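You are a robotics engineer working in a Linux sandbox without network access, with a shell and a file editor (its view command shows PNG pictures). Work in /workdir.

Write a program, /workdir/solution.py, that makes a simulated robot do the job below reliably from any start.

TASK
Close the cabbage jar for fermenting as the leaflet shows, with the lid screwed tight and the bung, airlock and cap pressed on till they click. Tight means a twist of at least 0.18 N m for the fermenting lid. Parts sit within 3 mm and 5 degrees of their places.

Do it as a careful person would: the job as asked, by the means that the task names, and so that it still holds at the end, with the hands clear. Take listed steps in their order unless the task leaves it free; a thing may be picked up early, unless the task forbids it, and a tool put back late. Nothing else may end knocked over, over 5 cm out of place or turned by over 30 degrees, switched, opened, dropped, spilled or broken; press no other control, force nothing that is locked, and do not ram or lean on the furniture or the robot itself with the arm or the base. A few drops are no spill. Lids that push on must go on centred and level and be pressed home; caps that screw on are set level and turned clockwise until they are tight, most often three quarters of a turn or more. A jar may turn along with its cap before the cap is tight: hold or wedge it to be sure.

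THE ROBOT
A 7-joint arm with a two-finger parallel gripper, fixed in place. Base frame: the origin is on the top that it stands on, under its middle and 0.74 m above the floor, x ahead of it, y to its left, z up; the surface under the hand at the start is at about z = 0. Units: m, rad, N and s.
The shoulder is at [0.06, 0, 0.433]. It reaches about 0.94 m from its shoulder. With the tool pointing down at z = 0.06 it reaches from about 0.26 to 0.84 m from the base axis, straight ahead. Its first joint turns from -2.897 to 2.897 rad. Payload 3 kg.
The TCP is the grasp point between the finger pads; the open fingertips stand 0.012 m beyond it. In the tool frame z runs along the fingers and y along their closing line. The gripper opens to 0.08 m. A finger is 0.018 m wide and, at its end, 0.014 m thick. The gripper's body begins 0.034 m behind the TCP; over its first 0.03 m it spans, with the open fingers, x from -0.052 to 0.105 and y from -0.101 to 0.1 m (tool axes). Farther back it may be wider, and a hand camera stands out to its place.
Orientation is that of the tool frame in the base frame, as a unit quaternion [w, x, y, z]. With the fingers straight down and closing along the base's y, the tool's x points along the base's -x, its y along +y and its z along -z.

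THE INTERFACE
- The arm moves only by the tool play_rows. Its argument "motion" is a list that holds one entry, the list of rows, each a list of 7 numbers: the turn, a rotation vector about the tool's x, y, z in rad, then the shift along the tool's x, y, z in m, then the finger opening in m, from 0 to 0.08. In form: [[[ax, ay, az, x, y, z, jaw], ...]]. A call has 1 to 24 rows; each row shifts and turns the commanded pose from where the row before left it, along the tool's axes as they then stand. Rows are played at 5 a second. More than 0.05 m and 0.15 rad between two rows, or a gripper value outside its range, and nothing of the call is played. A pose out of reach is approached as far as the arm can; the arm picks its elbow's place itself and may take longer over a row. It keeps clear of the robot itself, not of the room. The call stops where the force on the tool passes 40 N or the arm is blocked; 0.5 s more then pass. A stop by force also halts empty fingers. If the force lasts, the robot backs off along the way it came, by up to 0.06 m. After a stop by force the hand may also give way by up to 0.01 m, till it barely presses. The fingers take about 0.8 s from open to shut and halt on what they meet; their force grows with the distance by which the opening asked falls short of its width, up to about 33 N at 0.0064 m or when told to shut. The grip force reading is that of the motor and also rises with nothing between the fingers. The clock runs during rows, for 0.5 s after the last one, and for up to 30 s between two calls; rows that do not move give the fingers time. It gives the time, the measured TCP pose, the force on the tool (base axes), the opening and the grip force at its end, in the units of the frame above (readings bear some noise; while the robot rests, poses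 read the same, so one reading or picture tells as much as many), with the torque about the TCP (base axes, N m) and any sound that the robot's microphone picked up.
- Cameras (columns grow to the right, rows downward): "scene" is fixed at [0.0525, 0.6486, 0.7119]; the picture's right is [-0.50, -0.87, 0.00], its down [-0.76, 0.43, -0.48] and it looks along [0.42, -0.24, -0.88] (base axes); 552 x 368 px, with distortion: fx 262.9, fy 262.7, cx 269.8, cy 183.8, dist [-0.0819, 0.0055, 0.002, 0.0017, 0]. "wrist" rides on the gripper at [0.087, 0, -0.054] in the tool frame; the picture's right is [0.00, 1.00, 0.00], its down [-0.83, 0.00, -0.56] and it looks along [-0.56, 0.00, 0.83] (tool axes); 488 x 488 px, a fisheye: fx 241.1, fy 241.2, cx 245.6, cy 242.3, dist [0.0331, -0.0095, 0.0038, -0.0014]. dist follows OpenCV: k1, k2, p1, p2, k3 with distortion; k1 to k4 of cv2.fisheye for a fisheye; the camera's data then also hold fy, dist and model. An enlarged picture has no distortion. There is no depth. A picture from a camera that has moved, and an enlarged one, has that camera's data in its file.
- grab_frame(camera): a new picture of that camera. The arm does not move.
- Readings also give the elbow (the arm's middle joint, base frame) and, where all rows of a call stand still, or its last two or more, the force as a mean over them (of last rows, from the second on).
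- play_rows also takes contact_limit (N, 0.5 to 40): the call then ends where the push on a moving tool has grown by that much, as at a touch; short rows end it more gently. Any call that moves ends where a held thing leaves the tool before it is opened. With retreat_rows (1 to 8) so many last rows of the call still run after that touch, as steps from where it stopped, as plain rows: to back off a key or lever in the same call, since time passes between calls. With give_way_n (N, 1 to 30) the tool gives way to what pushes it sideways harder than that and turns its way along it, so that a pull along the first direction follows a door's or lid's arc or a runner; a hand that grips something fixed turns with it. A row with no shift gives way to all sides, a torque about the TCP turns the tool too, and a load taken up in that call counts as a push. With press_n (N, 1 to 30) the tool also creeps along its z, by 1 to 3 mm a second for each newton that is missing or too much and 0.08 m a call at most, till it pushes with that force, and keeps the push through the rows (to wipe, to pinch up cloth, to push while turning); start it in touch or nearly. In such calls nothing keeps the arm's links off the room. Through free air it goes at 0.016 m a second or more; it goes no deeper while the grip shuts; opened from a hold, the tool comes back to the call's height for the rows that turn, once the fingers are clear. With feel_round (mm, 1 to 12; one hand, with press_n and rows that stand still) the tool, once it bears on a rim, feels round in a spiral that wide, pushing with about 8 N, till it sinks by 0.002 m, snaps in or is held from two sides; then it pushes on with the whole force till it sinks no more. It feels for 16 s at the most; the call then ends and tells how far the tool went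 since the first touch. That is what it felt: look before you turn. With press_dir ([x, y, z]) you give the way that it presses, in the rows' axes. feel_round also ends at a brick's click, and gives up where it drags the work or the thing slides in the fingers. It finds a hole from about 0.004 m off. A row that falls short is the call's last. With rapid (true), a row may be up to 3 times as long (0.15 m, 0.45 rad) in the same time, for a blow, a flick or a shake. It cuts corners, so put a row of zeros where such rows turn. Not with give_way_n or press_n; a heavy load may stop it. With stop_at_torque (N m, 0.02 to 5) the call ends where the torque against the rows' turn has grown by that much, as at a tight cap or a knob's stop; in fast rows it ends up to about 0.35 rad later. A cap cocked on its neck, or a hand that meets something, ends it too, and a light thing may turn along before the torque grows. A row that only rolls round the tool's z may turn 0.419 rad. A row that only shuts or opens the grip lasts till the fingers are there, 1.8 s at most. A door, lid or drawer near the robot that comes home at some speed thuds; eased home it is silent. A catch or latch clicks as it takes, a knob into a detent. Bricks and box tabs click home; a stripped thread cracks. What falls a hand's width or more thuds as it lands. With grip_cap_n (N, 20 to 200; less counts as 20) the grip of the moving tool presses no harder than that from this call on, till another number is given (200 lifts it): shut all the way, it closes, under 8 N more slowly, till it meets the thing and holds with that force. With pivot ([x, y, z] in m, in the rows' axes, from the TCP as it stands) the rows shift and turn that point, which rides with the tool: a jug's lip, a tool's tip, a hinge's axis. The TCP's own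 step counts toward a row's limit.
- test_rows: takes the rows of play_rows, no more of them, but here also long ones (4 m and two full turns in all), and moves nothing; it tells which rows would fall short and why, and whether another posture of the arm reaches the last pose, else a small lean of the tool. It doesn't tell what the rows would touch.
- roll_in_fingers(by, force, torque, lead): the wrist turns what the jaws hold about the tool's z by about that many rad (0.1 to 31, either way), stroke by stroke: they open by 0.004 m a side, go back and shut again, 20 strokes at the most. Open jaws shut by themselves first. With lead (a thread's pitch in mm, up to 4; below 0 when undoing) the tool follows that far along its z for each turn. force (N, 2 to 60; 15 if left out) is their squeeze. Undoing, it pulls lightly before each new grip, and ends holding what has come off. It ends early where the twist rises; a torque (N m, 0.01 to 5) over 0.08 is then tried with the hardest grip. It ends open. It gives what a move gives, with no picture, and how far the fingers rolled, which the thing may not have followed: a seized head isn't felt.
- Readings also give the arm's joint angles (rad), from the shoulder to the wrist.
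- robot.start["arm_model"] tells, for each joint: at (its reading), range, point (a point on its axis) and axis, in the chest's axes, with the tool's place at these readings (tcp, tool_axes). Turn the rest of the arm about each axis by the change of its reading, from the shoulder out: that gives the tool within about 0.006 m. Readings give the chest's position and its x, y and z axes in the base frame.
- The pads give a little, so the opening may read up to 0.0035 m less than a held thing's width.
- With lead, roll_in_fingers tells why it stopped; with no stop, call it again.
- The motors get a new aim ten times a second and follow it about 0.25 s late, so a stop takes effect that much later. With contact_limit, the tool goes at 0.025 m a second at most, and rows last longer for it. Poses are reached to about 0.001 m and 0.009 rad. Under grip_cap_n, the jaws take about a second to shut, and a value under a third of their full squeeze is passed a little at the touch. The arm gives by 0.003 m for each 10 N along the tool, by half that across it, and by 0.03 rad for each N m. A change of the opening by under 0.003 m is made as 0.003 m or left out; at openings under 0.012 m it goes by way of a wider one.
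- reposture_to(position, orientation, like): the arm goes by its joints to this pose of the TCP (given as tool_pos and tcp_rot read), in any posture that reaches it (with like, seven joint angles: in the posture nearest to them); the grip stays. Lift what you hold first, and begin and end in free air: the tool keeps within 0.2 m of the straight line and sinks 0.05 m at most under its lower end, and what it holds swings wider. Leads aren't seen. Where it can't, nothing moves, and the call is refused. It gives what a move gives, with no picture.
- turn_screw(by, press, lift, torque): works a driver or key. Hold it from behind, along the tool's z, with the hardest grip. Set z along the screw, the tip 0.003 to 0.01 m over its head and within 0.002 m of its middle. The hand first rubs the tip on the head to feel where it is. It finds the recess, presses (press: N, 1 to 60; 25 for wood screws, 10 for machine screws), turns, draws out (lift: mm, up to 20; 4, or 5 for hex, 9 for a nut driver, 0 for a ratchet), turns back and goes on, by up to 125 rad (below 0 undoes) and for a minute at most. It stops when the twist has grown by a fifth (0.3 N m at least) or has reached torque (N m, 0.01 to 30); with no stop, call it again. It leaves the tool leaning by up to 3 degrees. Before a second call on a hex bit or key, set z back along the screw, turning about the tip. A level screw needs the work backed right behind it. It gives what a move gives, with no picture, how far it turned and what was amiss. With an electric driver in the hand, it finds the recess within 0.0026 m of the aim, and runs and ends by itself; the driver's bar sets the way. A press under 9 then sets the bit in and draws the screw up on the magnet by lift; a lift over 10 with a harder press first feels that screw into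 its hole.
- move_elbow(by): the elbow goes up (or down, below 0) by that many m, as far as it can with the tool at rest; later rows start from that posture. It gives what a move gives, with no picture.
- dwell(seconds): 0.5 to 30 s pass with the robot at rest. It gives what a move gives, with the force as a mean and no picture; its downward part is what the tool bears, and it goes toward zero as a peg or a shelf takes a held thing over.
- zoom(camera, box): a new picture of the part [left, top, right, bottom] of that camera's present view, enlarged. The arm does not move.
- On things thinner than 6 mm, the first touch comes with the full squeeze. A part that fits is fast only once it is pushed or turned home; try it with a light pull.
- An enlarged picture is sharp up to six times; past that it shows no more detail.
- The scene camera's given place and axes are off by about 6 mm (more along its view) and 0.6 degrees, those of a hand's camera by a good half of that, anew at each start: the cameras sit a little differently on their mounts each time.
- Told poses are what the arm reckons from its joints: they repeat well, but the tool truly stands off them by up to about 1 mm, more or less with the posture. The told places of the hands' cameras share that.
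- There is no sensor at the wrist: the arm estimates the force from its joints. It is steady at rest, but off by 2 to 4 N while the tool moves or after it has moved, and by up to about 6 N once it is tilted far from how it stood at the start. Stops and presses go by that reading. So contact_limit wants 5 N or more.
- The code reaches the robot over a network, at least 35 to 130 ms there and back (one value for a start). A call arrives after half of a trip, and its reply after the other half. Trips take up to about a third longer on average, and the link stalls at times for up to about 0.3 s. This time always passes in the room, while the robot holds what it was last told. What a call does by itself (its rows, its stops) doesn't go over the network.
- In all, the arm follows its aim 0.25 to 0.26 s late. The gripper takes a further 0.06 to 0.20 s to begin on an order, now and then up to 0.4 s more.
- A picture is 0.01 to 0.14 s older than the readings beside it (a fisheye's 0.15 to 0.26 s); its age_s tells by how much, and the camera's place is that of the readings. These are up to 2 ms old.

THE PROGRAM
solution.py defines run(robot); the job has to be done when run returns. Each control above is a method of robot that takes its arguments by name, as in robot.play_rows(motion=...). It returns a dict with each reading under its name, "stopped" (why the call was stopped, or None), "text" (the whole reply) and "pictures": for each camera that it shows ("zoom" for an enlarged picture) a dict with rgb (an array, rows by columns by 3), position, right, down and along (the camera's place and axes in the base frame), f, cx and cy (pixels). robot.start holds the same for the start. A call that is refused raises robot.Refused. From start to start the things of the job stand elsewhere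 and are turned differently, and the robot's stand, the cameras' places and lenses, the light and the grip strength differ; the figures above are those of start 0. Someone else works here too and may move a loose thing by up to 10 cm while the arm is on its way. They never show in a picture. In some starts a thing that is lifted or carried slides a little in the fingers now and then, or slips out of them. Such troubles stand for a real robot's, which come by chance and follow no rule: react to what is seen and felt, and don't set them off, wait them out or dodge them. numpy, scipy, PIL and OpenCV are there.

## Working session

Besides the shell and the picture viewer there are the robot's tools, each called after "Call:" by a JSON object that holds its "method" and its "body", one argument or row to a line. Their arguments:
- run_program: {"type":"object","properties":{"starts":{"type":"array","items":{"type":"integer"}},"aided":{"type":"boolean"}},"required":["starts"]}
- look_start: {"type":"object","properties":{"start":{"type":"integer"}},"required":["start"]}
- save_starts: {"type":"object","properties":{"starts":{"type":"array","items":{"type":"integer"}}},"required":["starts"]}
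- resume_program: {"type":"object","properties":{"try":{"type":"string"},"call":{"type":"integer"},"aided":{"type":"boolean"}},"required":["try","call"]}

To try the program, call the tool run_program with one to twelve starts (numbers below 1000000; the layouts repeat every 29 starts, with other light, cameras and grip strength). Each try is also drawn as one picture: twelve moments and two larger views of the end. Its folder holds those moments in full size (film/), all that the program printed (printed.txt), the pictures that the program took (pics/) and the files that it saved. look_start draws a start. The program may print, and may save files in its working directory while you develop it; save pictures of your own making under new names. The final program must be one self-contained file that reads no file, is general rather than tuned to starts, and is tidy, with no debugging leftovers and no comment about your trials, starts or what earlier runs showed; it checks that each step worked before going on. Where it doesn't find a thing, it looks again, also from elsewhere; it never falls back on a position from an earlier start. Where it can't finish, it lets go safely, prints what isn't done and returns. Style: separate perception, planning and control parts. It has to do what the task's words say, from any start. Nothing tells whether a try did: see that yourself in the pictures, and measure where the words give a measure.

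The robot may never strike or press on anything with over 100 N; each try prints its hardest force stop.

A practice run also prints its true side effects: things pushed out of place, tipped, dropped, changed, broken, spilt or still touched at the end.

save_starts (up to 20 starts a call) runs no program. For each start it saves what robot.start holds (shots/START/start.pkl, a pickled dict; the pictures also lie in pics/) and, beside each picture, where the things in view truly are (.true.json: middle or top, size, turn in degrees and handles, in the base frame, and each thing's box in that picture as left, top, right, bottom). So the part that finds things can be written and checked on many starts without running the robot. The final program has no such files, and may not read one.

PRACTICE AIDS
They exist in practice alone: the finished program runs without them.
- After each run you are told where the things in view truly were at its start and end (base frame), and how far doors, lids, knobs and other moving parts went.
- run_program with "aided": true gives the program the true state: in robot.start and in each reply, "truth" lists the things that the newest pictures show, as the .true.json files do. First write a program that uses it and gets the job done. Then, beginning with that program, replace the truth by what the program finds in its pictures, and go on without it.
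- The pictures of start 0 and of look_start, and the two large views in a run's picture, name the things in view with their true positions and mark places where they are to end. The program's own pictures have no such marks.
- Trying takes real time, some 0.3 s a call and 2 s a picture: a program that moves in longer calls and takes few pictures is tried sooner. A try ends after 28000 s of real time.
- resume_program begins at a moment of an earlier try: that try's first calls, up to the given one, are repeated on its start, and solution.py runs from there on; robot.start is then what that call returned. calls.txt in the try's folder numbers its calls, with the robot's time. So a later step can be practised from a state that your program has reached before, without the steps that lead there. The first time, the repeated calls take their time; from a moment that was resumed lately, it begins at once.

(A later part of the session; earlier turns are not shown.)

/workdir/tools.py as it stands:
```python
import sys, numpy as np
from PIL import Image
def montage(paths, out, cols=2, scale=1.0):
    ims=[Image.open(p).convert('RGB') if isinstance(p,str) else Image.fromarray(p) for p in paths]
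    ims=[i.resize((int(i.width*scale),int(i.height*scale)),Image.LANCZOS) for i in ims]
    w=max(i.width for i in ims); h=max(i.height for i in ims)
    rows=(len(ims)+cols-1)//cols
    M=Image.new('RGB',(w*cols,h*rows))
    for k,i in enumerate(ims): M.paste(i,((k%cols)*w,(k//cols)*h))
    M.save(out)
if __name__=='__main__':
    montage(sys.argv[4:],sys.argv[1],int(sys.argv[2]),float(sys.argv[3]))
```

```bash
cd /workdir; cut -c1-190 runs/081_start20/dev.txt | grep -v "at mouth" | sed -n '126,330p'
```

```text
  . 385 close look cap <e0.92 c1.00 s1.00> 0.0<e0.92 c1.00 s1.00> 3.1<e0.97 c0.69 s1.00>
  . 385 correction 0.0005161 0 0.008343
  . 389 gripped cap 0.0383 43.3 [-0.0005 -0.0009 0.0003]
  . 390 route [cost 0.43 goal [520. 159.  18.] yaw -165 tilt 48 tw 0.0 direct q [0.3 0.5 0.  1.5 0.  1.9 0.1]] (-1, -2)
  . 401 route [cost 2.32 goal [520. 159.  17.] yaw 15 tilt -17 tw 0.0 direct q [ 0.3  0.1  0.   2.1  0.   1.2 -3.1]] (-1, -1)
  . 409 close look cap <e0.63 c0.58 s1.00> 0.0<e0.73 c0.61 s1.00> 3.1<e0.95 c0.63 s1.00>
  . 409 correction 0.01958 3.142 0.05
  . 409 route [cost 6.15 goal [519. 159.  23.] yaw 60 tilt 57 tw 0.0 REGRIP q [ 0.1 -0.2 -0.   2.7  1.6  0.8  0.8]] (-1, -1)
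  . 419 close look cap <e0.94 c0.58 s1.00> 0.0<e0.83 c0.81 s1.00> 3.1<e0.94 c0.58 s1.00>
  . 419 correction 0.03123 3.142 0.05
  . 419 route [cost 2.32 goal [520. 160.  17.] yaw 15 tilt -17 tw 0.0 direct q [ 0.3  0.1  0.   2.1  0.   1.2 -3.1]] (-1, -1)
  . 429 close look cap <e0.62 c0.57 s1.00> 0.0<e0.61 c0.57 s1.00> 3.1<e0.93 c0.62 s1.00>
  . 429 correction 0.01957 3.142 0.05
  . 429 route [cost 6.15 goal [519. 159.  23.] yaw 60 tilt 57 tw 0.0 REGRIP q [ 0.1 -0.2  0.   2.7  1.6  0.8  0.8]] (-1, -1)
  . 439 close look cap <e0.93 c0.58 s1.00> 0.0<e0.83 c0.81 s1.00> 3.1<e0.93 c0.58 s1.00>
  . 439 correction 0.03121 3.142 0.05
  . 439 route [cost 2.32 goal [520. 160.  17.] yaw 15 tilt -17 tw 0.0 direct q [ 0.3  0.1  0.   2.1  0.   1.2 -3.1]] (-1, -1)
  . 449 close look cap <e0.63 c0.61 s1.00> 0.0<e0.63 c0.61 s1.00> 3.1<e0.92 c0.64 s1.00>
  . 449 correction 0.0196 3.142 0.05
  . 449 route [cost 6.15 goal [519. 159.  23.] yaw 60 tilt 57 tw 0.0 REGRIP q [ 0.1 -0.2 -0.   2.7  1.6  0.8  0.8]] (-1, -1)
  . 459 close look cap <e0.95 c0.58 s1.00> 0.0<e0.81 c0.81 s1.00> 3.1<e0.95 c0.58 s1.00>
  . 459 correction 0.03123 3.142 0.05
cap: the cap is never where it was last seen
  . 461 route [cost 2.32 goal [520. 160.  17.] yaw 15 tilt -17 tw 0.0 direct q [ 0.3  0.1  0.   2.1  0.   1.2 -3.1]] (-1, -1)
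  . 470 close look cap <e0.76 c0.62 s1.00> 0.0<e0.76 c0.62 s1.00> 3.1<e0.94 c0.62 s1.00>
  . 470 correction 0.01957 3.142 0.05
  . 470 route [cost 6.15 goal [519. 159.  23.] yaw -165 tilt 57 tw 0.0 REGRIP q [0.3 0.7 0.  1.2 0.  2.2 0.1]] (-1, -1)
  . 479 close look cap <e0.94 c0.59 s1.00> 0.0<e0.81 c0.82 s1.00> 3.1<e0.94 c0.59 s1.00>
  . 479 correction 0.0312 3.142 0.05
  . 479 route [cost 2.32 goal [519. 159.  17.] yaw 15 tilt -17 tw 0.0 direct q [ 0.3  0.1  0.   2.1  0.   1.2 -3.1]] (-1, -1)
  . 488 close look cap <e0.76 c0.63 s1.00> 0.0<e0.75 c0.63 s1.00> 3.1<e0.92 c0.63 s1.00>
  . 488 correction 0.01955 3.142 0.05
  . 488 route [cost 6.15 goal [519. 159.  23.] yaw -165 tilt 57 tw 0.0 REGRIP q [0.3 0.7 0.  1.2 0.  2.2 0.1]] (-1, -1)
  . 497 close look cap <e0.95 c0.59 s1.00> 0.0<e0.81 c0.82 s1.00> 3.1<e0.95 c0.59 s1.00>
  . 497 correction 0.03121 3.142 0.05
  . 497 route [cost 2.32 goal [519. 159.  17.] yaw 15 tilt -17 tw 0.0 direct q [ 0.3  0.1  0.   2.1  0.   1.2 -3.1]] (-1, -1)
  . 506 close look cap <e0.74 c0.63 s1.00> 0.0<e0.74 c0.63 s1.00> 3.1<e0.93 c0.64 s1.00>
  . 506 correction 0.01955 3.142 0.05
  . 506 route [cost 6.15 goal [519. 159.  23.] yaw -165 tilt 57 tw 0.0 REGRIP q [0.3 0.7 0.  1.2 0.  2.2 0.1]] (-1, -1)
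  . 515 close look cap <e0.94 c0.59 s1.00> 0.0<e0.79 c0.82 s1.00> 3.1<e0.94 c0.59 s1.00>
  . 515 correction 0.03121 3.142 0.05
cap: the cap is never where it was last seen
  . 517 route [cost 2.32 goal [519. 159.  17.] yaw 15 tilt -17 tw 0.0 direct q [ 0.3  0.1  0.   2.1  0.   1.2 -3.1]] (-1, -1)
  . 525 close look cap <e0.64 c0.61 s1.00> 0.0<e0.64 c0.61 s1.00> 3.1<e0.95 c0.64 s1.00>
  . 525 correction 0.01955 3.142 0.05
  . 525 route [cost 6.16 goal [519. 159.  23.] yaw -60 tilt 57 tw 0.0 REGRIP q [ 0.7  0.1  0.   2.3 -1.   1.3 -0.8]] (-1, -1)
  . 534 close look cap <e0.94 c0.67 s1.00> 0.0<e0.79 c0.79 s1.00> 3.1<e0.94 c0.67 s1.00>
  . 534 correction 0.0002338 0 0.05
  . 538 gripped cap 0.0385 43.9 [0.0002 0 0.0007]
  . 539 route [cost 0.47 goal [524. 144.  24.] yaw -75 tilt -29 tw 0.0 direct q [ 0.2 -0.  -0.1  2.3  0.6  1.  -2.1]] (-2, -3)
  . 550 route [cost 3.53 goal [518. 167.  23.] yaw -75 tilt 57 tw 0.0 REGRIP q [ 0.6  0.2  0.1  2.1 -0.9  1.5 -0.7]] (-1, -1)
  . 555 gone cap <e0.34 c0.08 s1.00>
  . 555 located cap <e0.98 c0.68 s1.00> (523.3 184.1 14.7 | 0.0 0.0 -57.3) 1
  . 555 route [cost 6.16 goal [523. 184.  23.] yaw 105 tilt 57 tw 0.0 REGRIP q [ 0.   0.1 -0.   2.2  1.   1.3  0.8]] (-1, -1)
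  . 564 close look cap <e0.96 c0.57 s1.00> 0.0<e0.85 c0.80 s1.00> 3.1<e0.96 c0.57 s1.00>
  . 564 correction 0.0313 3.142 0.05
  . 564 route [cost 2.32 goal [522. 186.  17.] yaw 15 tilt -17 tw 0.0 direct q [ 0.3  0.2  0.   2.   0.   1.2 -3. ]] (-1, -1)
  . 573 close look cap <e0.62 c0.61 s1.00> 0.0<e0.62 c0.60 s1.00> 3.1<e0.95 c0.64 s1.00>
  . 573 correction 0.01956 3.142 0.05
  . 573 route [cost 6.16 goal [522. 185.  23.] yaw 105 tilt 57 tw 0.0 REGRIP q [ 0.   0.1 -0.   2.2  1.   1.3  0.8]] (-1, -1)
  . 582 close look cap <e0.95 c0.58 s1.00> 0.0<e0.80 c0.81 s1.00> 3.1<e0.95 c0.58 s1.00>
  . 582 correction 0.03121 3.142 0.05
  . 582 route [cost 2.32 goal [522. 186.  17.] yaw 15 tilt -17 tw 0.0 direct q [ 0.3  0.2  0.   2.   0.   1.2 -3. ]] (-1, -1)
  . 591 close look cap <e0.62 c0.62 s1.00> 0.0<e0.62 c0.62 s1.00> 3.1<e0.95 c0.64 s1.00>
  . 591 correction 0.01957 3.142 0.05
  . 591 route [cost 6.16 goal [521. 185.  23.] yaw 105 tilt 57 tw 0.0 REGRIP q [ 0.   0.1 -0.   2.2  1.   1.3  0.8]] (-1, -1)
  . 600 close look cap <e0.95 c0.58 s1.00> 0.0<e0.80 c0.81 s1.00> 3.1<e0.95 c0.58 s1.00>
  . 600 correction 0.03122 3.142 0.05
cap: the cap is never where it was last seen
  . 602 route [cost 2.32 goal [522. 186.  17.] yaw 15 tilt -17 tw 0.0 direct q [ 0.3  0.2  0.   2.   0.   1.2 -3. ]] (-1, -1)
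  . 610 close look cap <e0.59 c0.61 s1.00> 0.0<e0.59 c0.60 s1.00> 3.1<e0.95 c0.65 s1.00>
  . 610 correction 0.01956 3.142 0.05
  . 610 route [cost 6.16 goal [522. 185.  23.] yaw -60 tilt 57 tw 0.0 REGRIP q [ 0.8  0.1  0.   2.3 -1.   1.3 -0.8]] (-1, -1)
  . 619 close look cap <e0.92 c0.67 s1.00> 0.0<e0.78 c0.80 s1.00> 3.1<e0.92 c0.67 s1.00>
  . 619 correction 0.0005994 0 0.05
  . 623 gripped cap 0.0382 44.2 [-0.0004 -0.0001 0.0001]
  . 624 route [cost 0.47 goal [524. 144.  24.] yaw -75 tilt -29 tw 0.0 direct q [ 0.2 -0.  -0.1  2.3  0.6  1.  -2.1]] (-2, -3)
  . 635 route [cost 3.53 goal [518. 167.  23.] yaw -75 tilt 57 tw 0.0 REGRIP q [ 0.6  0.2  0.1  2.1 -0.9  1.5 -0.7]] (-1, -1)
  . 644 close look cap <e0.94 c0.33 s1.00> 1.6<e0.94 c0.33 s1.00> 1.6<e0.94 c0.33 s1.00>
  . 644 correction 0.005217 0.03505 0.05
  . 644 route [cost 3.53 goal [515. 162.  23.] yaw -73 tilt 57 tw 0.0 REGRIP q [ 0.6  0.2  0.1  2.2 -0.9  1.5 -0.7]] (-1, -1)
  . 653 close look cap <e0.93 c0.34 s1.00> 1.6<e0.93 c0.34 s1.00> 1.6<e0.93 c0.34 s1.00>
  . 653 correction 0.0002274 0.001177 0.05
  . 657 gripped cap 0.0387 43.6 [-0.0001 0.0001 -0]
  . 658 route [cost 0.43 goal [522. 160.  18.] yaw 15 tilt -25 tw 0.0 direct q [ 0.3  0.2  0.   1.9  0.   1.4 -3.1]] (-2, -3)
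cap: it slipped out of the fingers
  . 661 route [cost 0.42 goal [440. 178. 400.] yaw -155 tilt 13 tw 0.0 direct q [ 0.4 -0.2  0.   2.4  0.   1.2  0. ]] (-1, -1)
  . 664 located cap <e0.83 c0.48 s1.00> (513.8 266.2 14.7 | 0.0 0.0 -57.3) 1
  . 664 route [cost 6.15 goal [514. 266.  23.] yaw -60 tilt 57 tw 0.0 REGRIP q [ 0.9  0.3  0.   2.  -0.9  1.4 -0.8]] (-1, -1)
  . 672 close look cap <e0.92 c0.66 s1.00> 0.0<e0.79 c0.81 s1.00> 3.1<e0.92 c0.66 s1.00>
  . 672 correction 0.001812 0 0.05
  . 676 gripped cap 0.0378 43.8 [-0 0.0004 -0]
  . 677 route [cost 0.48 goal [535. 155.  24.] yaw -15 tilt -29 tw 0.0 direct q [ 0.1  0.3  0.1  1.9  0.2  1.4 -2.7]] (-2, -3)
  . 688 route [cost 3.53 goal [513. 161.  23.] yaw -15 tilt 57 tw 0.0 REGRIP q [ 0.4 -0.2  0.1  2.7 -1.8  0.6 -0.8]] (-1, -1)
  . 697 close look cap <e0.97 c0.30 s1.00> 1.6<e0.97 c0.30 s1.00> 1.6<e0.97 c0.30 s1.00>
  . 697 correction 0.007982 0.004417 0.05
  . 697 route [cost 3.51 goal [516. 168.  23.] yaw -15 tilt 57 tw 0.0 REGRIP q [ 0.5 -0.2  0.   2.7 -1.7  0.7 -0.8]] (-1, -1)
  . 706 close look cap <e0.96 c0.31 s1.00> 1.6<e0.96 c0.31 s1.00> 1.6<e0.96 c0.31 s1.00>
  . 706 correction 0.0002693 0.001205 0.05
  . 710 gripped cap 0.0385 44.1 [0 -0.0002 -0.0002]
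  . 711 route [cost 0.43 goal [522. 160.  18.] yaw 15 tilt -25 tw 0.0 direct q [ 0.3  0.2  0.   1.9  0.   1.4 -3.1]] (-2, -3)
  . 722 route [cost 2.32 goal [520. 159.  17.] yaw 15 tilt -17 tw 0.0 direct q [ 0.3  0.1  0.   2.1  0.   1.2 -3.1]] (-1, -1)
  . 730 close look cap <e0.95 c0.48 s1.00> 0.0<e0.90 c0.49 s1.00> 3.1<e0.63 c0.48 s1.00>
  . 730 correction 0.001706 0 0.05
  . 734 gripped cap 0.0385 43.2 [-0.0002 -0.0001 0.0004]
  . 735 route [cost 0.90 goal [293. -68. 252.] yaw -0 tilt -17 tw 0.0 direct q [ 0.3 -0.6 -0.6  2.8 -0.4  1.3 -3.1]] (-3, -3)
  . 742 in hand cap <e0.80 c0.46 s0.80> shift [-0.04 0.19 0.19] turn [0.04 -0.36 -0.01]
  . 747 lowered [0.72 -0.35 1.55] [0.6, -1.7, 2.7] False
  . 748 pressed 10 [1.44 0.21 1.35] [-1.4, -2.3, 11.8] False
  . 749 pressed 15 [1.53 0.11 1.25] [-1.4, -1.8, 14.8] False
  . 750 pressed 20 [2.03 -0.19 0.35] [-3.1, -0.4, 20.4] True
  . 752 eased [0.53 -0.29 0.25] [2.8, -0.5, 0.0]
  . 753 route [cost 1.29 goal [332. -78. 343.] yaw -90 tilt 0 tw 0.0 direct q [ 0.2 -0.8 -0.5  3.  -0.4  1.  -1.5]] (-1, -1)
  . 758 route [cost 1.29 goal [332. -78. 343.] yaw 90 tilt 0 tw 0.0 direct q [ 0.2 -0.8 -0.5  3.  -0.4  1.   1.6]] (-1, -1)
  . 761 on jar cap <e0.92 c0.83 s1.00> (0.7 -0.2 0.2 | -0.4 0.7 57.3)
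The jar is closed.
  . 761 cpu 331.2
```

```bash
cd /workdir; cat src/20_see.py | sed -n 95,331p
```

```text
    def shows(self, points, screens=()):
        """Whether the points are in the picture, and behind neither the hand nor a screen."""
        shown, eye = self.contains(self.project(points)), self.eye
        for solid in [*self.hand, *screens]:
            shown &= ~solid.hides(points, eye)
        return shown

    def _cached(self, key, make):
        if key not in self.cache:
            self.cache[key] = make()
        return self.cache[key]

    def likeness(self, colour, blur=0):
        """How well each pixel matches a colour range, 0 to 1."""
        def make():
            if blur:
                return cv2.GaussianBlur(self.likeness(colour), (0, 0), blur)
            low, high = np.transpose(colour) + self.camera.wood
            depth = np.minimum(self.tint - low, high - self.tint) / (0.06, 0.08, 0.25)
            return np.clip(depth + 0.5, 0, 1).min(-1).astype(np.float32)
        return self._cached((colour, blur), make)

    @property
    def lab(self):
        return self._cached("lab", lambda: cv2.GaussianBlur(
            cv2.cvtColor(self.rgb, cv2.COLOR_RGB2LAB) * np.float32([0.6, 1, 1]), (0, 0), 0.8))

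    def edge_field(self, blur):
        """Saturated structure tensor (xx, xy, yy), spread out so that near misses score."""
        def make():
            if blur:
                return cv2.GaussianBlur(self.edge_field(0), (0, 0), blur) * np.float32(np.sqrt(blur))
            gx, gy = (cv2.Sobel(self.lab, -1, *order, scale=1 / 8) for order in ((1, 0), (0, 1)))
            tensor = np.stack([(a * b).sum(-1) for a, b in ((gx, gx), (gx, gy), (gy, gy))], -1)
            return tensor / (tensor[..., :1] + tensor[..., 2:] + 16)
        return self._cached(("edges", blur), make)

    def find_edges(self, pixels, normals, reach):
        """Offset along each normal to the best edge within reach, and that edge's contrast."""
        ticks = np.arange(-reach - 1.5, reach + 1.51, 0.5)
        line = pixels[:, None] + ticks[None, :, None] * normals[:, None]
        side = (normals[:, ::-1] * (1, -1))[:, None]
        profile = sum(sample(self.lab, line + k * side) for k in (-1.5, 0, 1.5)) / 3
        step = norm(profile[:, 4:] - profile[:, :-4])
        before, here, after, ticks = step[:, :-2], step[:, 1:-1], step[:, 2:], ticks[3:-3]
        merit = (np.minimum(here, 20) * ((here >= before) & (here > after))
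                 * np.exp(-0.5 * (ticks / (0.7 * reach)) ** 2))
        pick = np.arange(len(pixels)), merit.argmax(1)
        a, b, c = before[pick], here[pick], after[pick]
        offset = ticks[pick[1]] + 0.25 * (a - c) / np.minimum(a - 2 * b + c, -1e-6)
        found = merit[pick] > 0
        return np.where(found, offset, 0), np.where(found, b, 0)


def sample(image, pixels):
    """Bilinear lookup for any array of pixel coordinates; zero outside the picture."""
    points = np.reshape(pixels, (-1, 2)).astype(np.float32)
    padded = np.resize(points, (len(points) // 1024 + 1, 1024, 2))
    values = cv2.remap(image, padded, None, cv2.INTER_LINEAR).reshape(-1, *image.shape[2:])
    return values[:len(points)].reshape(*np.shape(pixels)[:-1], *image.shape[2:])


class Outline:
    """The points of a shape's edges that a view shows, in the shape's own frame."""

    def __init__(self, view, shape, pose, screens=()):
        eye = pose.local(view.eye)
        lines = shape.lines + [line for solid in shape.solids for line in self._flanks(solid, eye)]
        points, tangents = (np.concatenate(column) for column in zip(*lines))
        sight = unit(eye - points)
        across = unit(np.cross(tangents, sight))
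        way = np.linspace(0, 2, 81)[None, 1:, None] ** 2 * shape.size / 2 * sight[:, None]
        open_to_eye = distance(shape.solids, points[:, None] + way).min(1) > -3e-4
        through = np.concatenate([way, -way], 1)
        covered = [distance(shape.solids, (points + side * 0.0015 * across)[:, None] + through).min(1) < 0
                   for side in (1, -1)]
        across[covered[0]] *= -1
        border = covered[0] != covered[1]
        keep = open_to_eye & view.shows(pose @ points, screens)
        self.share = keep.sum() / max(open_to_eye.sum(), 1)
        self.view, self.colour, self.points, self.border = view, shape.colour, points[keep], border[keep]
        self.pixels = view.project(pose @ self.points)
        along = unit(view.project(pose @ (points + 1e-4 * tangents)[keep]) - self.pixels)
        outward = view.project(pose @ (points + 1e-4 * across)[keep]) - self.pixels
        self.normals = along[:, ::-1] * (1, -1)
        self.normals *= np.where((self.normals * outward).sum(1) < 0, -1, 1)[:, None]

    @staticmethod
    def _flanks(solid, eye):
        if not isinstance(solid, Tube) or solid.half[2] < 0.0035 or norm(eye[:2]) < 1.05 * solid.radius:
            return []
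        heights = np.linspace(-0.8, 0.8, int(solid.half[2] / 0.001))[:, None] * solid.half[2] * Z
        spread = np.arccos(solid.radius / norm(eye[:2]))
        return [(solid.pose @ (solid.radius * heading(bearing(eye) + side * spread) + heights),
                 np.tile(Z, (len(heights), 1))) for side in (1, -1)]

    def edge_score(self, pixels, blur):
        nx, ny = self.normals.T
        weights = np.stack([nx * nx, 2 * nx * ny, ny * ny], -1)
        return (sample(self.view.edge_field(blur), pixels) * weights).sum(-1).mean(-1)

    def colour_score(self, pixels, blur, depth):
        """The shape's colour just inside its border, less that just outside."""
        if self.colour is None or not self.border.any():
            return np.zeros(pixels.shape[:-2])
        likeness, pixels = self.view.likeness(self.colour, blur), pixels[..., self.border, :]
        step = depth * self.normals[self.border]
        return (sample(likeness, pixels - step) - sample(likeness, pixels + step)).mean(-1)


@dataclass
class Fit:
    pose: Pose
    pixel: float           # size of a pixel at the shape
    edges: float = 0.0     # share of the outline that lies on an edge in the picture
    colour: float = 0.0    # contrast of the shape's colour across its border
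    share: float = 0.0     # share of the outline that nothing hides

    @property
    def score(self):
        return (self.edges + self.colour) / 2


class Matcher:
    """Fits a shape to one or more views, starting from a guess.

    spread gives the guess's uncertainty as three shifts and three turns, in the given axes and
    about the given pivot; a zero holds that freedom fixed.
    """

    def __init__(self, views, shape, guess, spread, axes=None, pivot=None, screens=()):
        self.views, self.shape, self.screens = views, shape, screens
        self.frame = Pose(guess.p if pivot is None else pivot, axes)
        self.guess = self.frame.inverse() @ guess
        self.spread = np.array(spread, float)
        self.pixel = views[0].pixel_size(guess.p)
        self.state, self.merit = np.zeros(6), 0.0

    @property
    def pose(self):
        change = self.state * self.spread
        return self.frame @ Pose(change[:3], turn(change[3:])) @ self.guess

    def _outlines(self):
        outlines = (Outline(view, self.shape, self.pose, self.screens) for view in self.views)
        return [outline for outline in outlines if len(outline.points) > 10]

    def _pixels(self, outline, states):
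        change = states * self.spread
        points = (self.guess @ outline.points) @ turn(change[:, 3:]).transpose(0, 2, 1)
        return outline.view.project(self.frame @ (points + change[:, None, :3]))

    def _likeness(self, outline, states, blur):
        pixels = self._pixels(outline, states)
        return outline.edge_score(pixels, blur) + outline.colour_score(pixels, blur, 1.5 * blur)

    def _misses(self, outline, reach):
        """For each outline point: how it moves with the state, its nearest edge, and the contrast."""
        pixels = self._pixels(outline, self.state + np.r_[np.zeros((1, 6)), 0.01 * np.eye(6)])
        slopes = ((pixels[1:] - pixels[0]) * outline.normals).sum(-1).T / 0.01
        return slopes, *outline.view.find_edges(pixels[0], outline.normals, np.ceil(reach))

    def search(self):
        """Random search from coarse to fine, on colour and edges."""
        stride = self.spread * np.repeat((1, self.shape.size / 2), 3) / self.pixel
        random, reach, outlines = np.random.default_rng(0), stride.max(), self._outlines()
        count = min(60 * 2 ** np.count_nonzero(stride > 0.2 * reach), 700)
        while reach > 0.7 and outlines:
            blur = 2 ** int(np.clip(np.log2(reach / 2), 0, 3))
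            states = random.normal(size=(count, 6)) * np.minimum(1, reach / np.maximum(stride, 1e-9))
            states = self.state + states * (stride > 0) * (np.arange(count) > 0)[:, None]
            score = np.mean([self._likeness(outline, states, blur) for outline in outlines], 0)
            score -= 0.006 * (states ** 2).sum(1)
            self.state, self.merit = states[score.argmax()], score.max()
            reach /= 2.2
        return self

    def refine(self):
        """Robust least squares on the distances to the nearest edges."""
        slack = max(0.6, 1.5e-4 / self.pixel)
        for reach in (5 * slack, 3 * slack):
            outlines = self._outlines()
            for _ in range(3 if outlines else 0):
                misses = [self._misses(outline, reach) for outline in outlines]
                slopes, offset, contrast = map(np.concatenate, zip(*misses))
                step = np.zeros(6)
                for _ in range(3):
                    weight = np.clip(contrast / 8, 0, 1) / (1 + ((offset - slopes @ step) / slack) ** 2)
                    weighted = slopes.T * weight * 40 / len(weight) / slack ** 2
                    step = np.linalg.solve(weighted @ slopes + np.eye(6), weighted @ offset - self.state)
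                self.state = self.state + step
        return self

    def result(self):
        slack, ratings = max(1.0, 4e-4 / self.pixel), []
        for outline in self._outlines():
            offset, contrast = outline.view.find_edges(outline.pixels, outline.normals, np.ceil(2 * slack))
            ratings.append(((np.clip(contrast / 3 - 0.7, 0, 1) * (abs(offset) <= slack)).mean(),
                            outline.colour_score(outline.pixels, 0, max(1.5, 0.001 / self.pixel)), outline.share))
        return Fit(self.pose, self.pixel, *(np.mean(ratings, 0) if ratings else ()))


def match(*args, **options):
    return Matcher(*args, **options).search().refine().result()


def on_table(shift, turn_spread=0.0):
    """The spread of something that can only slide and turn on the table."""
    return (shift, shift, 0, 0, 0, turn_spread)


def blobs(view, colour, z, area, wood_around=0.3):
    """Patches of a colour that have about the given area, if they lie at height z, and wood
    around them. Gives each one's place and the heading of its longest extent."""
    mask = cv2.morphologyEx((view.likeness(colour) > 0.5).astype(np.uint8), cv2.MORPH_CLOSE, np.ones((3, 3)))
    count, labels, stats, centres = cv2.connectedComponentsWithStats(mask)
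    found = []
    for label, place in zip(range(1, count), view.at_height(centres, z)[1:]):
        if not norm(flat(place)) < 1.15:
            continue
        pixel = view.pixel_size(place)
        if stats[label, 4] < 8 or not 0.15 < stats[label, 4] * pixel ** 2 / area < 4:
            continue
        if not view.shows(place):
            continue
        rows, columns = np.nonzero(labels == label)
        pixels = np.c_[columns, rows].astype(np.float32)
        hull = cv2.convexHull(pixels)[:, 0]
        around = hull + unit(hull - centres[label]) * max(3, 0.008 / pixel)
        around = np.linspace(around, np.roll(around, 1, 0), 4).reshape(-1, 2)
        if sample(view.likeness(WOOD), around).mean() < wood_around:
            continue
        points = view.at_height(pixels[::len(pixels) // 300 + 1], z)
        if np.isfinite(points).all():
            direction = np.linalg.eigh(np.cov(points.T))[1][:, -1]
            found.append((view.at_height((hull.min(0) + hull.max(0)) / 2, z)[0], bearing(direction)))
    return found
```

```bash
cd /workdir; sed -n 1,232p src/21_find.py; cat sh.py; python sh.py 81 20 z376-430
```

```text
def best(fits, least):
    """The fit with the highest score, if that is at least the given one."""
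    return max((fit for fit in fits if fit.score >= least), key=lambda fit: fit.score, default=None)


def find_holder(view):
    """The jar's holder, sought around every patch of shredded cabbage."""
    fits = []
    for place, _ in blobs(view, KRAUT, 0.08, 0.008, wood_around=0):
        for yaw in np.arange(4) * np.pi / 8:
            guess = Pose(flat(place), turn(Z * yaw))
            fits.append(match([view], HOLDER, guess, on_table(0.012, 0.15), screens=GLASS.at(guess)))
    return best([fit for fit in fits if fit.share > 0.25], 0.42)


def sighting(view, shape, guess, spread, **options):
    """A shape's outline, the pixels where the view shows it, and their weights; or None."""
    fit = match([view], shape, guess, spread, **options)
    if fit.edges < 0.5:
        return None
    outline = Outline(view, shape, fit.pose, options.get("screens", ()))
    offset, contrast = view.find_edges(outline.pixels, outline.normals, 2)
    return outline, outline.pixels + offset[:, None] * outline.normals, np.clip(contrast / 8, 0, 1)


def calibrate(holder, holder_views, open_hand_views):
    """Fits the hand camera's mounting error and the holder's pose together, to the holder from
    different sides and to the finger pads. Returns the holder's pose, or None if they disagree."""
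    far = [sighting(view, HOLDER, holder, (0.006, 0.006, 0.004, 0.015, 0.015, 0.03), screens=GLASS.at(holder))
           for view in holder_views]
    near = [sighting(view.unscreened(), OPEN_PADS, view.tool, (0.003, 0.003, 0.005, 0.01, 0.01, 0.01), axes=view.told.R)
            for view in open_hand_views]
    far, near = list(filter(None, far)), list(filter(None, near))
    if len(far) < 2 or not near:
        return None
    spread = np.r_[0.003, 0.003, 0.005, [0.006] * 3, 0.02, 0.02, 0.001, 0.1]

    def holder_at(state):
        return holder.turned(Z * state[9]) + state[6:9]

    def misses(state, sightings):
        return np.concatenate([
            ((outline.view.project(pose @ outline.points, state[:6]) - seen) * outline.normals).sum(1) * weight
            for outline, seen, weight in sightings
            for pose in [holder_at(state) if sightings is far else outline.view.tool]])

    state = least_squares(lambda s: np.r_[misses(s * spread, far), misses(s * spread, near), 0.5 * s],
                          np.zeros(10), loss="soft_l1", f_scale=0.5).x * spread
    note("calibrated", len(far), len(near), [np.median(abs(misses(state, group))) for group in (far, near)])
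    if max(np.median(abs(misses(state, group))) for group in (far, near)) > 0.8:
        return None
    holder_views[0].camera.error = state[:6]
    return holder_at(state)


def is_round(lean):
    """Whether a part at this lean looks the same from all sides."""
    return np.sin(lean) < 0.3


def seeker(view, part, pose, spread, screens):
    """A matcher for a part that has slid on the table by about spread."""
    yaw_spread = 0 if is_round(pose.lean) else min(0.3, 60 * spread)
    return Matcher([view], part.shape, pose, on_table(spread, yaw_spread), pivot=part.middle(pose), screens=screens)


def follow(view, part, pose, spread, screens=()):
    """Finds a part on the table again, within about spread of where it was."""
    return seeker(view, part, pose, spread, screens).search().refine().result()


def patch_height(part, lean):
    """How high over the table the middle of a resting part's patch of colour lies."""
    height = part.middle(part.resting(np.zeros(3), lean))[2]
    return min(height, 0.017) if is_round(lean) else height


def fit_rests(view, part, place, level, rests, screens, yaw=0.0):
    """Fits of a part that shows at a place, for each of the given ways of resting on a top at that level."""
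    fits = []
    for lean, _ in rests:
        rise = patch_height(part, lean)
        spot = view.eye + (place - view.eye) * (level + rise - view.eye[2]) / (place[2] - view.eye[2]) - Z * rise
        yaws = (0.0,) if is_round(lean) else yaw + np.arange(8) * np.pi / 4
        seekers = [seeker(view, part, part.resting(spot, lean, angle), 0.2 * part.radius + 0.004, screens).search()
                   for angle in yaws]
        fits += [matcher.refine().result() for matcher in sorted(seekers, key=lambda matcher: -matcher.merit)[:3]]
    return fits


def rated(view, part, pose, screens):
    """How well a part fits at a pose, allowing for small errors in the camera's place."""
    slack = (0.001, 0.001, 0.001, 0.015, 0.015, 0.015)
    fit = Matcher([view], part.shape, pose, slack, pivot=part.middle(pose), screens=screens).refine().result()
    return replace(fit, pose=pose)


def find_part(view, part, rests, screens, level):
    """Every place where the view seems to show the part: on the table, or on a top at a higher level."""
    area = 0.0022 if part is AIRLOCK else np.pi * (part.radius ** 2 - 0.6 * part.offset ** 2)
    rise = patch_height(part, rests[0][0])
    fits = [best(fit_rests(view, part, place, level, rests, screens, yaw), 0.45)
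            for place, yaw in blobs(view, part.shape.colour, level + rise, area, wood_around=0.0 if level else 0.3)
            if view.shows(place, screens) and (not level or distance(screens, place - Z * (rise + 0.001)) < 0)]
    return [fit for fit in fits if fit and fit.share > 0.4]


def right_face(view, pose):
    """The seal's pose, turned over if need be: only its foot shows a dark groove between two bright rims."""
    facing = unit(view.eye - SEAL.middle(pose)) @ pose.axis
    rings = pose @ (Z * SEAL.height * (facing > 0)
                    + mm(35.2, 38.7, 42.2)[:, None, None] * heading(np.arange(60) * np.pi / 30))
    inner, middle, outer = sample(view.tint[..., 0] + view.tint[..., 2], view.project(rings))
    darker = ((inner + outer) / 2 - middle)[view.shows(rings[1])]
    note("groove", np.median(darker), facing)
    if abs(facing) < 0.35 or (np.mean(darker > 0.25) > 0.5) == (facing < 0):
        return pose
    return SEAL.resting(SEAL.spot(pose), np.pi - pose.lean, bearing(-pose.axis) * (not is_round(pose.lean)))


def find_block(view):
    """The drying block, sought around every small dark spot that could be one of its holes."""
    fits = []
    for place, _ in blobs(view, SHADOW, 0.022, 0.00015):
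        for yaw in np.arange(16) * np.pi / 8:
            guess = Pose(flat(place) + 0.035 * heading(yaw), turn(Z * yaw))
            fits.append(Matcher([view], BLOCK, guess, on_table(0.001, 0.12), pivot=place).search())
    fits = sorted(fits, key=lambda matcher: -matcher.merit)[:3]
    fits = [matcher.refine().result() for matcher in fits]
    return next((fit.pose for fit in fits if fit.share > 0.6 and fit.edges > 0.9), None)


class TableTop:
    """A plan of the places where some view showed bare wood."""

    CELL, HALF = 0.01, 110

    def __init__(self):
        ticks = np.arange(-self.HALF, self.HALF + 1) * self.CELL
        self.cells = np.stack([*np.meshgrid(ticks, ticks), np.zeros((len(ticks),) * 2)], -1)
        self.wood = np.zeros(self.cells.shape[:2], np.float32)

    def add(self, view):
        self.wood = np.maximum(self.wood, sample(view.likeness(WOOD, 1), view.project(self.cells)))

    def _read(self, plan, points):
        return sample(plan, points[..., :2] / self.CELL + self.HALF)

    def bare(self, points):
        return self._read(self.wood, points)

    def room(self, points):
        """The distance from each point to the nearest place that was not seen bare."""
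        return self._read(np.float32(ndimage.distance_transform_edt(self.wood > 0.4) * self.CELL), points)

    def edge(self, place, way):
        """A pose on the edge of the table that lies roughly this way from a place; x points outwards."""
        cells, marks = self.cells[self.wood > 0.5] - place, np.arange(0, 0.4, self.CELL)
        yaws = bearing(way) + np.linspace(-0.6, 0.6, 61)
        counts = np.array([np.histogram(cells @ heading(yaw), marks)[0] for yaw in yaws], float)
        drops = ndimage.correlate1d(counts, (1, 1, 1, -1, -1, -1), mode="nearest")
        i, j = np.unravel_index(drops.argmax(), drops.shape)
        return Pose(place + marks[j] * heading(yaws[i]), turn(Z * yaws[i]))

    def doubt_reader(self):
        """A function that gives 1 for low points over wide patches that were not seen bare."""
        covered = ndimage.binary_opening(self.wood < 0.4, np.ones((8, 8)))
        plan = ndimage.binary_dilation(covered, iterations=3).astype(np.float32)
        return lambda points: self._read(plan, points) * (points[..., 2] < 0.16)


def find_leaflet(views, table):
    """The leaflet: paper colour on its face, no wood under it, and wood around its foot."""
    across, up = np.meshgrid(np.linspace(-0.19, 0.19, 7), np.linspace(0.05, 0.95, 4))
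    face = np.stack([across, 0.0965 * (up - 1), 0.265 * up], -1).reshape(-1, 3)
    ends = [(side * 0.23, y, 0) for side in (-1, 1) for y in (-0.08, -0.04, 0, 0.04)]
    apron = np.r_[[(x, -0.115, 0) for x in across[0]], ends]

    def score(states):
        axes = turn(states[:, 2:] * Z).transpose(0, 2, 1)
        on_face, around = (points @ axes + flat(states)[:, None] for points in (face, apron))
        paper, count = 0, 8
        for view in views:
            pixels = view.project(on_face)
            paper = paper + sample(view.likeness(LEAFLET.colour, 2) - view.likeness(WOOD, 2), pixels).sum(1)
            count = count + view.contains(pixels).sum(1)
        return 0.5 * paper / count + table.bare(around).mean(1) - table.bare(flat(on_face)).mean(1)

    random = np.random.default_rng(0)
    states = random.uniform((-0.9, -0.9, -np.pi), (0.9, 0.9, np.pi), (150000, 3))
    foot, front = flat(states), 0.13 * heading(states[:, 2] - np.pi / 2)
    states = states[(table.bare(foot + front) > 0.5) & (table.bare(foot + 0.5 * front) < 0.5)]
    for step in 0.03 * 0.6 ** np.arange(6):
        if not len(states):
            return None
        states = states[np.argsort(-score(states))[:20]]
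        jitter = random.normal(size=(40 * len(states), 3)) * (step, step, 4 * step)
        states = np.r_[states, np.repeat(states, 40, 0) + jitter]
    state = states[score(states).argmax()]
    guess = Pose(flat(state), turn(Z * state[2]))
    fits = [match([view], LEAFLET, guess, on_table(0.008, 0.03)) for view in views]
    fit = best([fit for fit in fits if fit.share > 0.4], 0.35)
    return fit.pose if fit else guess if score(state[None])[0] > 0.7 else None


def find_clutter(view, table, shape):
    """The bowl by its level rim, or the head of cabbage by a rim that faces the eye."""
    radius, _, height = shape.lines[0][0][0]
    face = turned_shape([(-1, 0, 1000 * radius)], [(1000 * radius, 0)], shape.colour)
    places = table.cells[::2, ::2][ndimage.maximum_filter(table.wood, 11)[::2, ::2] > 0.5] + Z * height
    sight = unit(view.eye - places)
    axes = turn(unit(np.cross(Z, sight)) * np.arccos(sight[:, 2:]) * (shape is CABBAGE))
    ring = face.lines[0][0][::3] @ axes.transpose(0, 2, 1)
    score = sum(weight * sample(view.likeness(shape.colour, 1), view.project(places[:, None] + size * ring)).mean(1)
                for size, weight in ((0.4, 1), (0.85, 1), (1.2, -1)))
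    score *= view.shows(places) & (sight[:, 2] > 0.45)
    fits = [match([view], face, Pose(places[i], axes[i]), on_table(0.015)) for i in np.argsort(-score)[:2]]
    return best([fit for fit in fits if fit.share > 0.6 and fit.edges > 0.55], 0.47)


def find_in_hand(view, part, hold, gripped):
    """The tool's pose in the frame of the part between its fingers, or None if the part is gone.
    The bung shrinks in the grip, which must not be taken for distance."""
    tool, sway, squashed = view.tool, 0.04 if part.offset else 0.01, gripped and part is BUNG
    spread = (0.0003 if squashed else 0.003, 0.0005 if gripped else 0.002, 0.003, sway, 0.08, sway)
    fits = {scale: match([view], part.shape.narrowed(scale), tool @ hold.inverse(), spread, axes=tool.R, pivot=tool.p)
            for scale in ((1.0, 0.96, 0.92) if squashed else (1.0,))}
    fit = fits[max(fits, key=lambda scale: fits[scale].edges + scale / 2)]
    note("in hand", part.name, fit, "shift", (tool.local(fit.pose.p) - hold.inverse().p) * 1000, "turn", np.degrees(turn_vector(tool.R.T @ fit.pose.R @ hold.R)))
    return fit.pose.inverse() @ tool if fit.edges > 0.45 else None
# usage: sh.py RUN START call[,call..] [scale] : montage of the pictures taken at these calls (or 'z' for all zooms, 'w' all wide)
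import sys,cv2,numpy as np
from data import *
from tools import montage
log=readlog(rundir(int(sys.argv[1]),sys.argv[2])); ims=[]; sel=sys.argv[3]
lo,hi=(map(int,sel[1:].split('-')) if sel[0] in 'zwa' and len(sel)>1 else (0,9999))
for i,(n,k,r,tag) in enumerate(log):
    if isinstance(r,dict) and r.get('pictures') and ((sel[0] in 'za' and n=='zoom' or sel[0] in 'wa' and n=='grab_frame') and lo<=i<=hi or str(i) in sel.split(',')):
        im=list(r['pictures'].values())[0]['rgb'].copy(); cv2.putText(im,str(i),(5,25),0,0.9,(255,255,255),4); cv2.putText(im,str(i),(5,25),0,0.9,(0,0,0),2); ims.append(im)
sc=float(sys.argv[4]) if len(sys.argv)>4 else 0.7
montage(ims,'tmp/m1.png',min(len(ims),int(1900/(ims[0].shape[1]*sc))),sc)
```

View /workdir/tmp/m1.png

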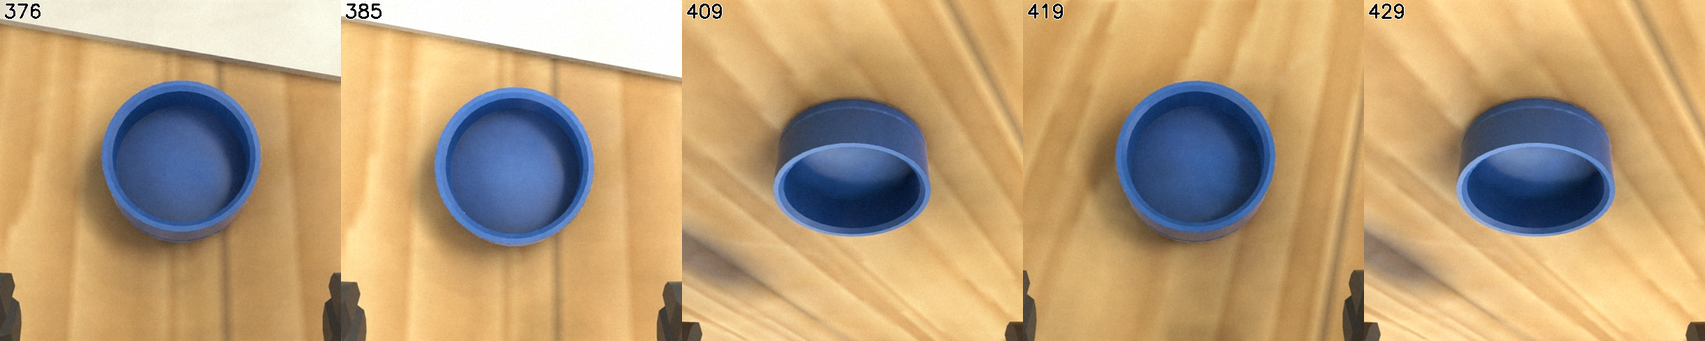

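```bash
cd /workdir; grep -l "look_again\|fit_rests" *.py; cat data.py dv.py | head -80; cat build.sh; cat dev*.py | head -80
```

```text
e5.py
e8.py
solution.py
t30.py
t31.py
x5.py
import pickle,glob,numpy as np
def readlog(d):
    out=[]
    with open(d+'/log.pkl','rb') as f:
        while True:
            try: out.append(pickle.load(f))
            except (EOFError,pickle.UnpicklingError): break
    return out
def rundir(n,s): return glob.glob(f'/workdir/runs/{n:03d}_start{s}')[0]
def survey(s): return readlog(rundir(32 if s<8 else 33,s))
def pictures(log):
    out=[]
    for name,k,r,tag in log:
        if isinstance(r,dict):
            for cam,p in (r.get('pictures') or {}).items(): out.append(dict(tag=tag,cam=k.get('camera',cam),zoom=cam=='zoom',pic=p,reply=r,truth={t['name']:t for t in r.get('truth') or []}))
    return out
def truth(log,first=True):
    T={}
    for name,k,r,tag in log:
        if isinstance(r,dict):
            for t in r.get('truth') or []:
                if first: T.setdefault(t['name'],t)
                else: T[t['name']]=t
    return T
import importlib,subprocess,sys,glob,numpy as np,cv2,time
from data import *
from tools import montage
import os,tempfile; _d=tempfile.mkdtemp(dir='/workdir/tmp',prefix='lib'); import atexit,shutil; atexit.register(shutil.rmtree,_d)
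open(_d+'/lib.py','w').write(''.join(open(f).read() for f in sorted(glob.glob('/workdir/src/*.py')))+open('/workdir/devnote.py').read())
sys.path.insert(0,_d)
import lib as S
from lib import *
NAME={DISC:'follower disc',WEIGHT:'stoneware weight',SEAL:'rim seal',LID:'fermenting lid',BUNG:'rubber bung',AIRLOCK:'airlock',BELL:'airlock bell',CAP:'airlock cap'}
def toolpose(r): return Pose(r['tool_pos'],Rotation.from_quat(np.roll(r['tcp_rot'],-1)).as_matrix())
def views(log):
    cams={'wrist':Camera(),'scene':Camera()}; out=[]; last=None
    for n,(name,k,r,tag) in enumerate(log):
        if not isinstance(r,dict): continue
        if 'tool_pos' in r: last=r
        for cam,p in (r.get('pictures') or {}).items():
            c=k.get('camera','wrist' if cam=='zoom' else cam); t=toolpose(last)
            hand=[s.moved(t) for s in (HAND_BODY[:2] if c=='wrist' else HAND_BODY)+fingers(last['opening'])]
            v=View(p,cams[c],hand); v.tag=tag; v.n=n; v.cam=c; v.zoom=cam=='zoom'; v.reading=t; v.opening=last['opening']; v.truth={t['name']:t for t in r.get('truth') or []}
            if not v.zoom: v.learn_wood()
            out.append(v)
    return out
def overlay(v,items,scale=1,crop=None,text=''):
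    im=v.rgb.copy(); o=np.zeros(2)
    if crop is not None:
        c=v.project(crop[0]); h=crop[1]/v.pixel_size(crop[0]); scale=crop[2]/(2*h); o=c-h
        im=cv2.warpAffine(im,np.array([[scale,0,-o[0]*scale],[0,scale,-o[1]*scale]]),(crop[2],crop[2]),flags=cv2.INTER_CUBIC)
    elif scale!=1: im=cv2.warpAffine(im,np.array([[scale,0,0],[0,scale,0.]]),tuple((v.size*scale).astype(int).tolist()),flags=cv2.INTER_CUBIC)
    for it in items:
        ol=Outline(v,*it)
        for p,b in zip(ol.pixels,ol.border): cv2.circle(im,tuple(np.round((p-o)*scale).astype(int).tolist()),1,(255,0,255) if b else (0,255,255),-1)
    if text: cv2.putText(im,text,(3,14),0,0.45,(255,255,255),3); cv2.putText(im,text,(3,14),0,0.45,(0,0,0),1)
    return im
def calibrated(run,s):
    log=readlog(rundir(run,s)); V=views(log); import re as _re
    txt=open(rundir(run,s)+'/dev.txt').read(); m=_re.search(r'holder \((\S+) (\S+) (\S+) .*\[(.*)\]',txt)
    V[1].camera.error=np.array(m.group(4).split(),float)
    return log,V,mm(*map(float,m.groups()[:3]))
#!/bin/bash
cd /workdir
if [ "$1" = final ]; then python strip.py > solution.py; else cat src/*.py dev.py devnote.py $1 devrun.py > solution.py; fi
python -c "import solution"


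# ---- development logging (not part of the final program)
import pickle as _pickle, time as _time
class Logged:
    def __init__(s, robot):
        s._r = robot; s.start = robot.start; s.Refused = robot.Refused; s.log = [('start', {}, robot.start, '')]; s.T = {}; s.tag = ''; s.n = 0
        s._upd(robot.start); s._f = open('log.pkl', 'wb'); _pickle.dump(s.log[0], s._f)
    def _upd(s, r):
        for t in r.get('truth') or []: s.T[t['name']] = t
    def __getattr__(s, name):
        fn = getattr(s._r, name)
        def call(**k):
            s.n += 1
            try: r = fn(**k)
            except s.Refused as e:
                _pickle.dump((name, k, 'REFUSED ' + str(e), s.tag), s._f); s._f.flush(); raise
            s._upd(r); _pickle.dump((name, k, r, s.tag), s._f); s._f.flush()
            return r
        return call
_out = open('dev.txt', 'w')
import builtins as _b
def print(*a):
    _b.print(*a, file=_out, flush=True)


def _fmt(x):
    if isinstance(x, Fit): return '<e%.2f c%.2f s%.2f>' % (x.edges, x.colour, x.share)
    if isinstance(x, Pose): return '(%s | %s)' % (' '.join('%.1f' % v for v in x.p * 1000), ' '.join('%.1f' % v for v in np.degrees(x.axis)))
    if isinstance(x, Route): return '[cost %.2f goal %s yaw %.0f tilt %.0f tw %.1f %s q %s]' % (x.cost, np.round(x.goal.p * 1000), np.degrees(bearing(x.goal.R[:, 0])), np.degrees(slant_of(x.goal)), x.twist, 'direct' if x.direct else 'REGRIP', np.round(x.path[-1], 1))
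    if isinstance(x, (float, np.floating)): return '%.4g' % x
    if isinstance(x, np.ndarray): return '[%s]' % ' '.join('%g' % v for v in np.round(x.ravel(), 4 if abs(x).max() < 0.05 else 2))
    return str(x)
def note(*a):
    R = globals().get('_R')
    if R: R.tag = ' '.join(map(_fmt, a[:2]))
    print('  .', R.n if R else '', *map(_fmt, a))

import io as _io
_KEEP = {k: v for k, v in list(globals().items()) if isinstance(v, (Part, Shape))}
_KEEP.update({'STAND%d' % i: s for i, s in enumerate(STAND)})
def _dump(job, path):
    ids = {id(v): k for k, v in _KEEP.items()}; ids[id(job.arm.robot)] = 'robot'
    class P(_pickle.Pickler):
        def persistent_id(s, o):
            if isinstance(o, type) and o.__module__ == __name__: return 'class:' + o.__name__
            return ids.get(id(o))
    for v in job.eyes.first.values(): v.cache = {}
    with open(path, 'wb') as f: P(f).dump(job)
    r = job.arm.reading; _pickle.dump((r['time'], r['tool_pos'], r['joint angles']), open(path + '.meta', 'wb'))
def _load(path, robot):
    class U(_pickle.Unpickler):
        def persistent_load(s, k): return robot if k == 'robot' else globals()[k[6:]] if k.startswith('class:') else _KEEP[k]
    job = U(open(path, 'rb')).load(); job.arm.at_rest = False
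    return job
if 'Job' in globals():
    _complete = Job.complete
    def _c(job, part):
        _dump(job, 'ckpt_%s.pkl' % part.name.split()[-1]); return _complete(job, part)
    Job.complete = _c
_run = run
def run(robot):
    import traceback, time
    robot = Logged(robot)
    globals()['_R'] = robot
    t0 = time.process_time()
    try: _run(robot)
    except Exception:
        print(traceback.format_exc()); _b.print('CRASH', traceback.format_exc()[-600:])
    note('cpu', time.process_time() - t0)
    _b.print(*[l.strip()[:110] for l in open('dev.txt') if not l.startswith('  .')][-6:], sep='\n')
```

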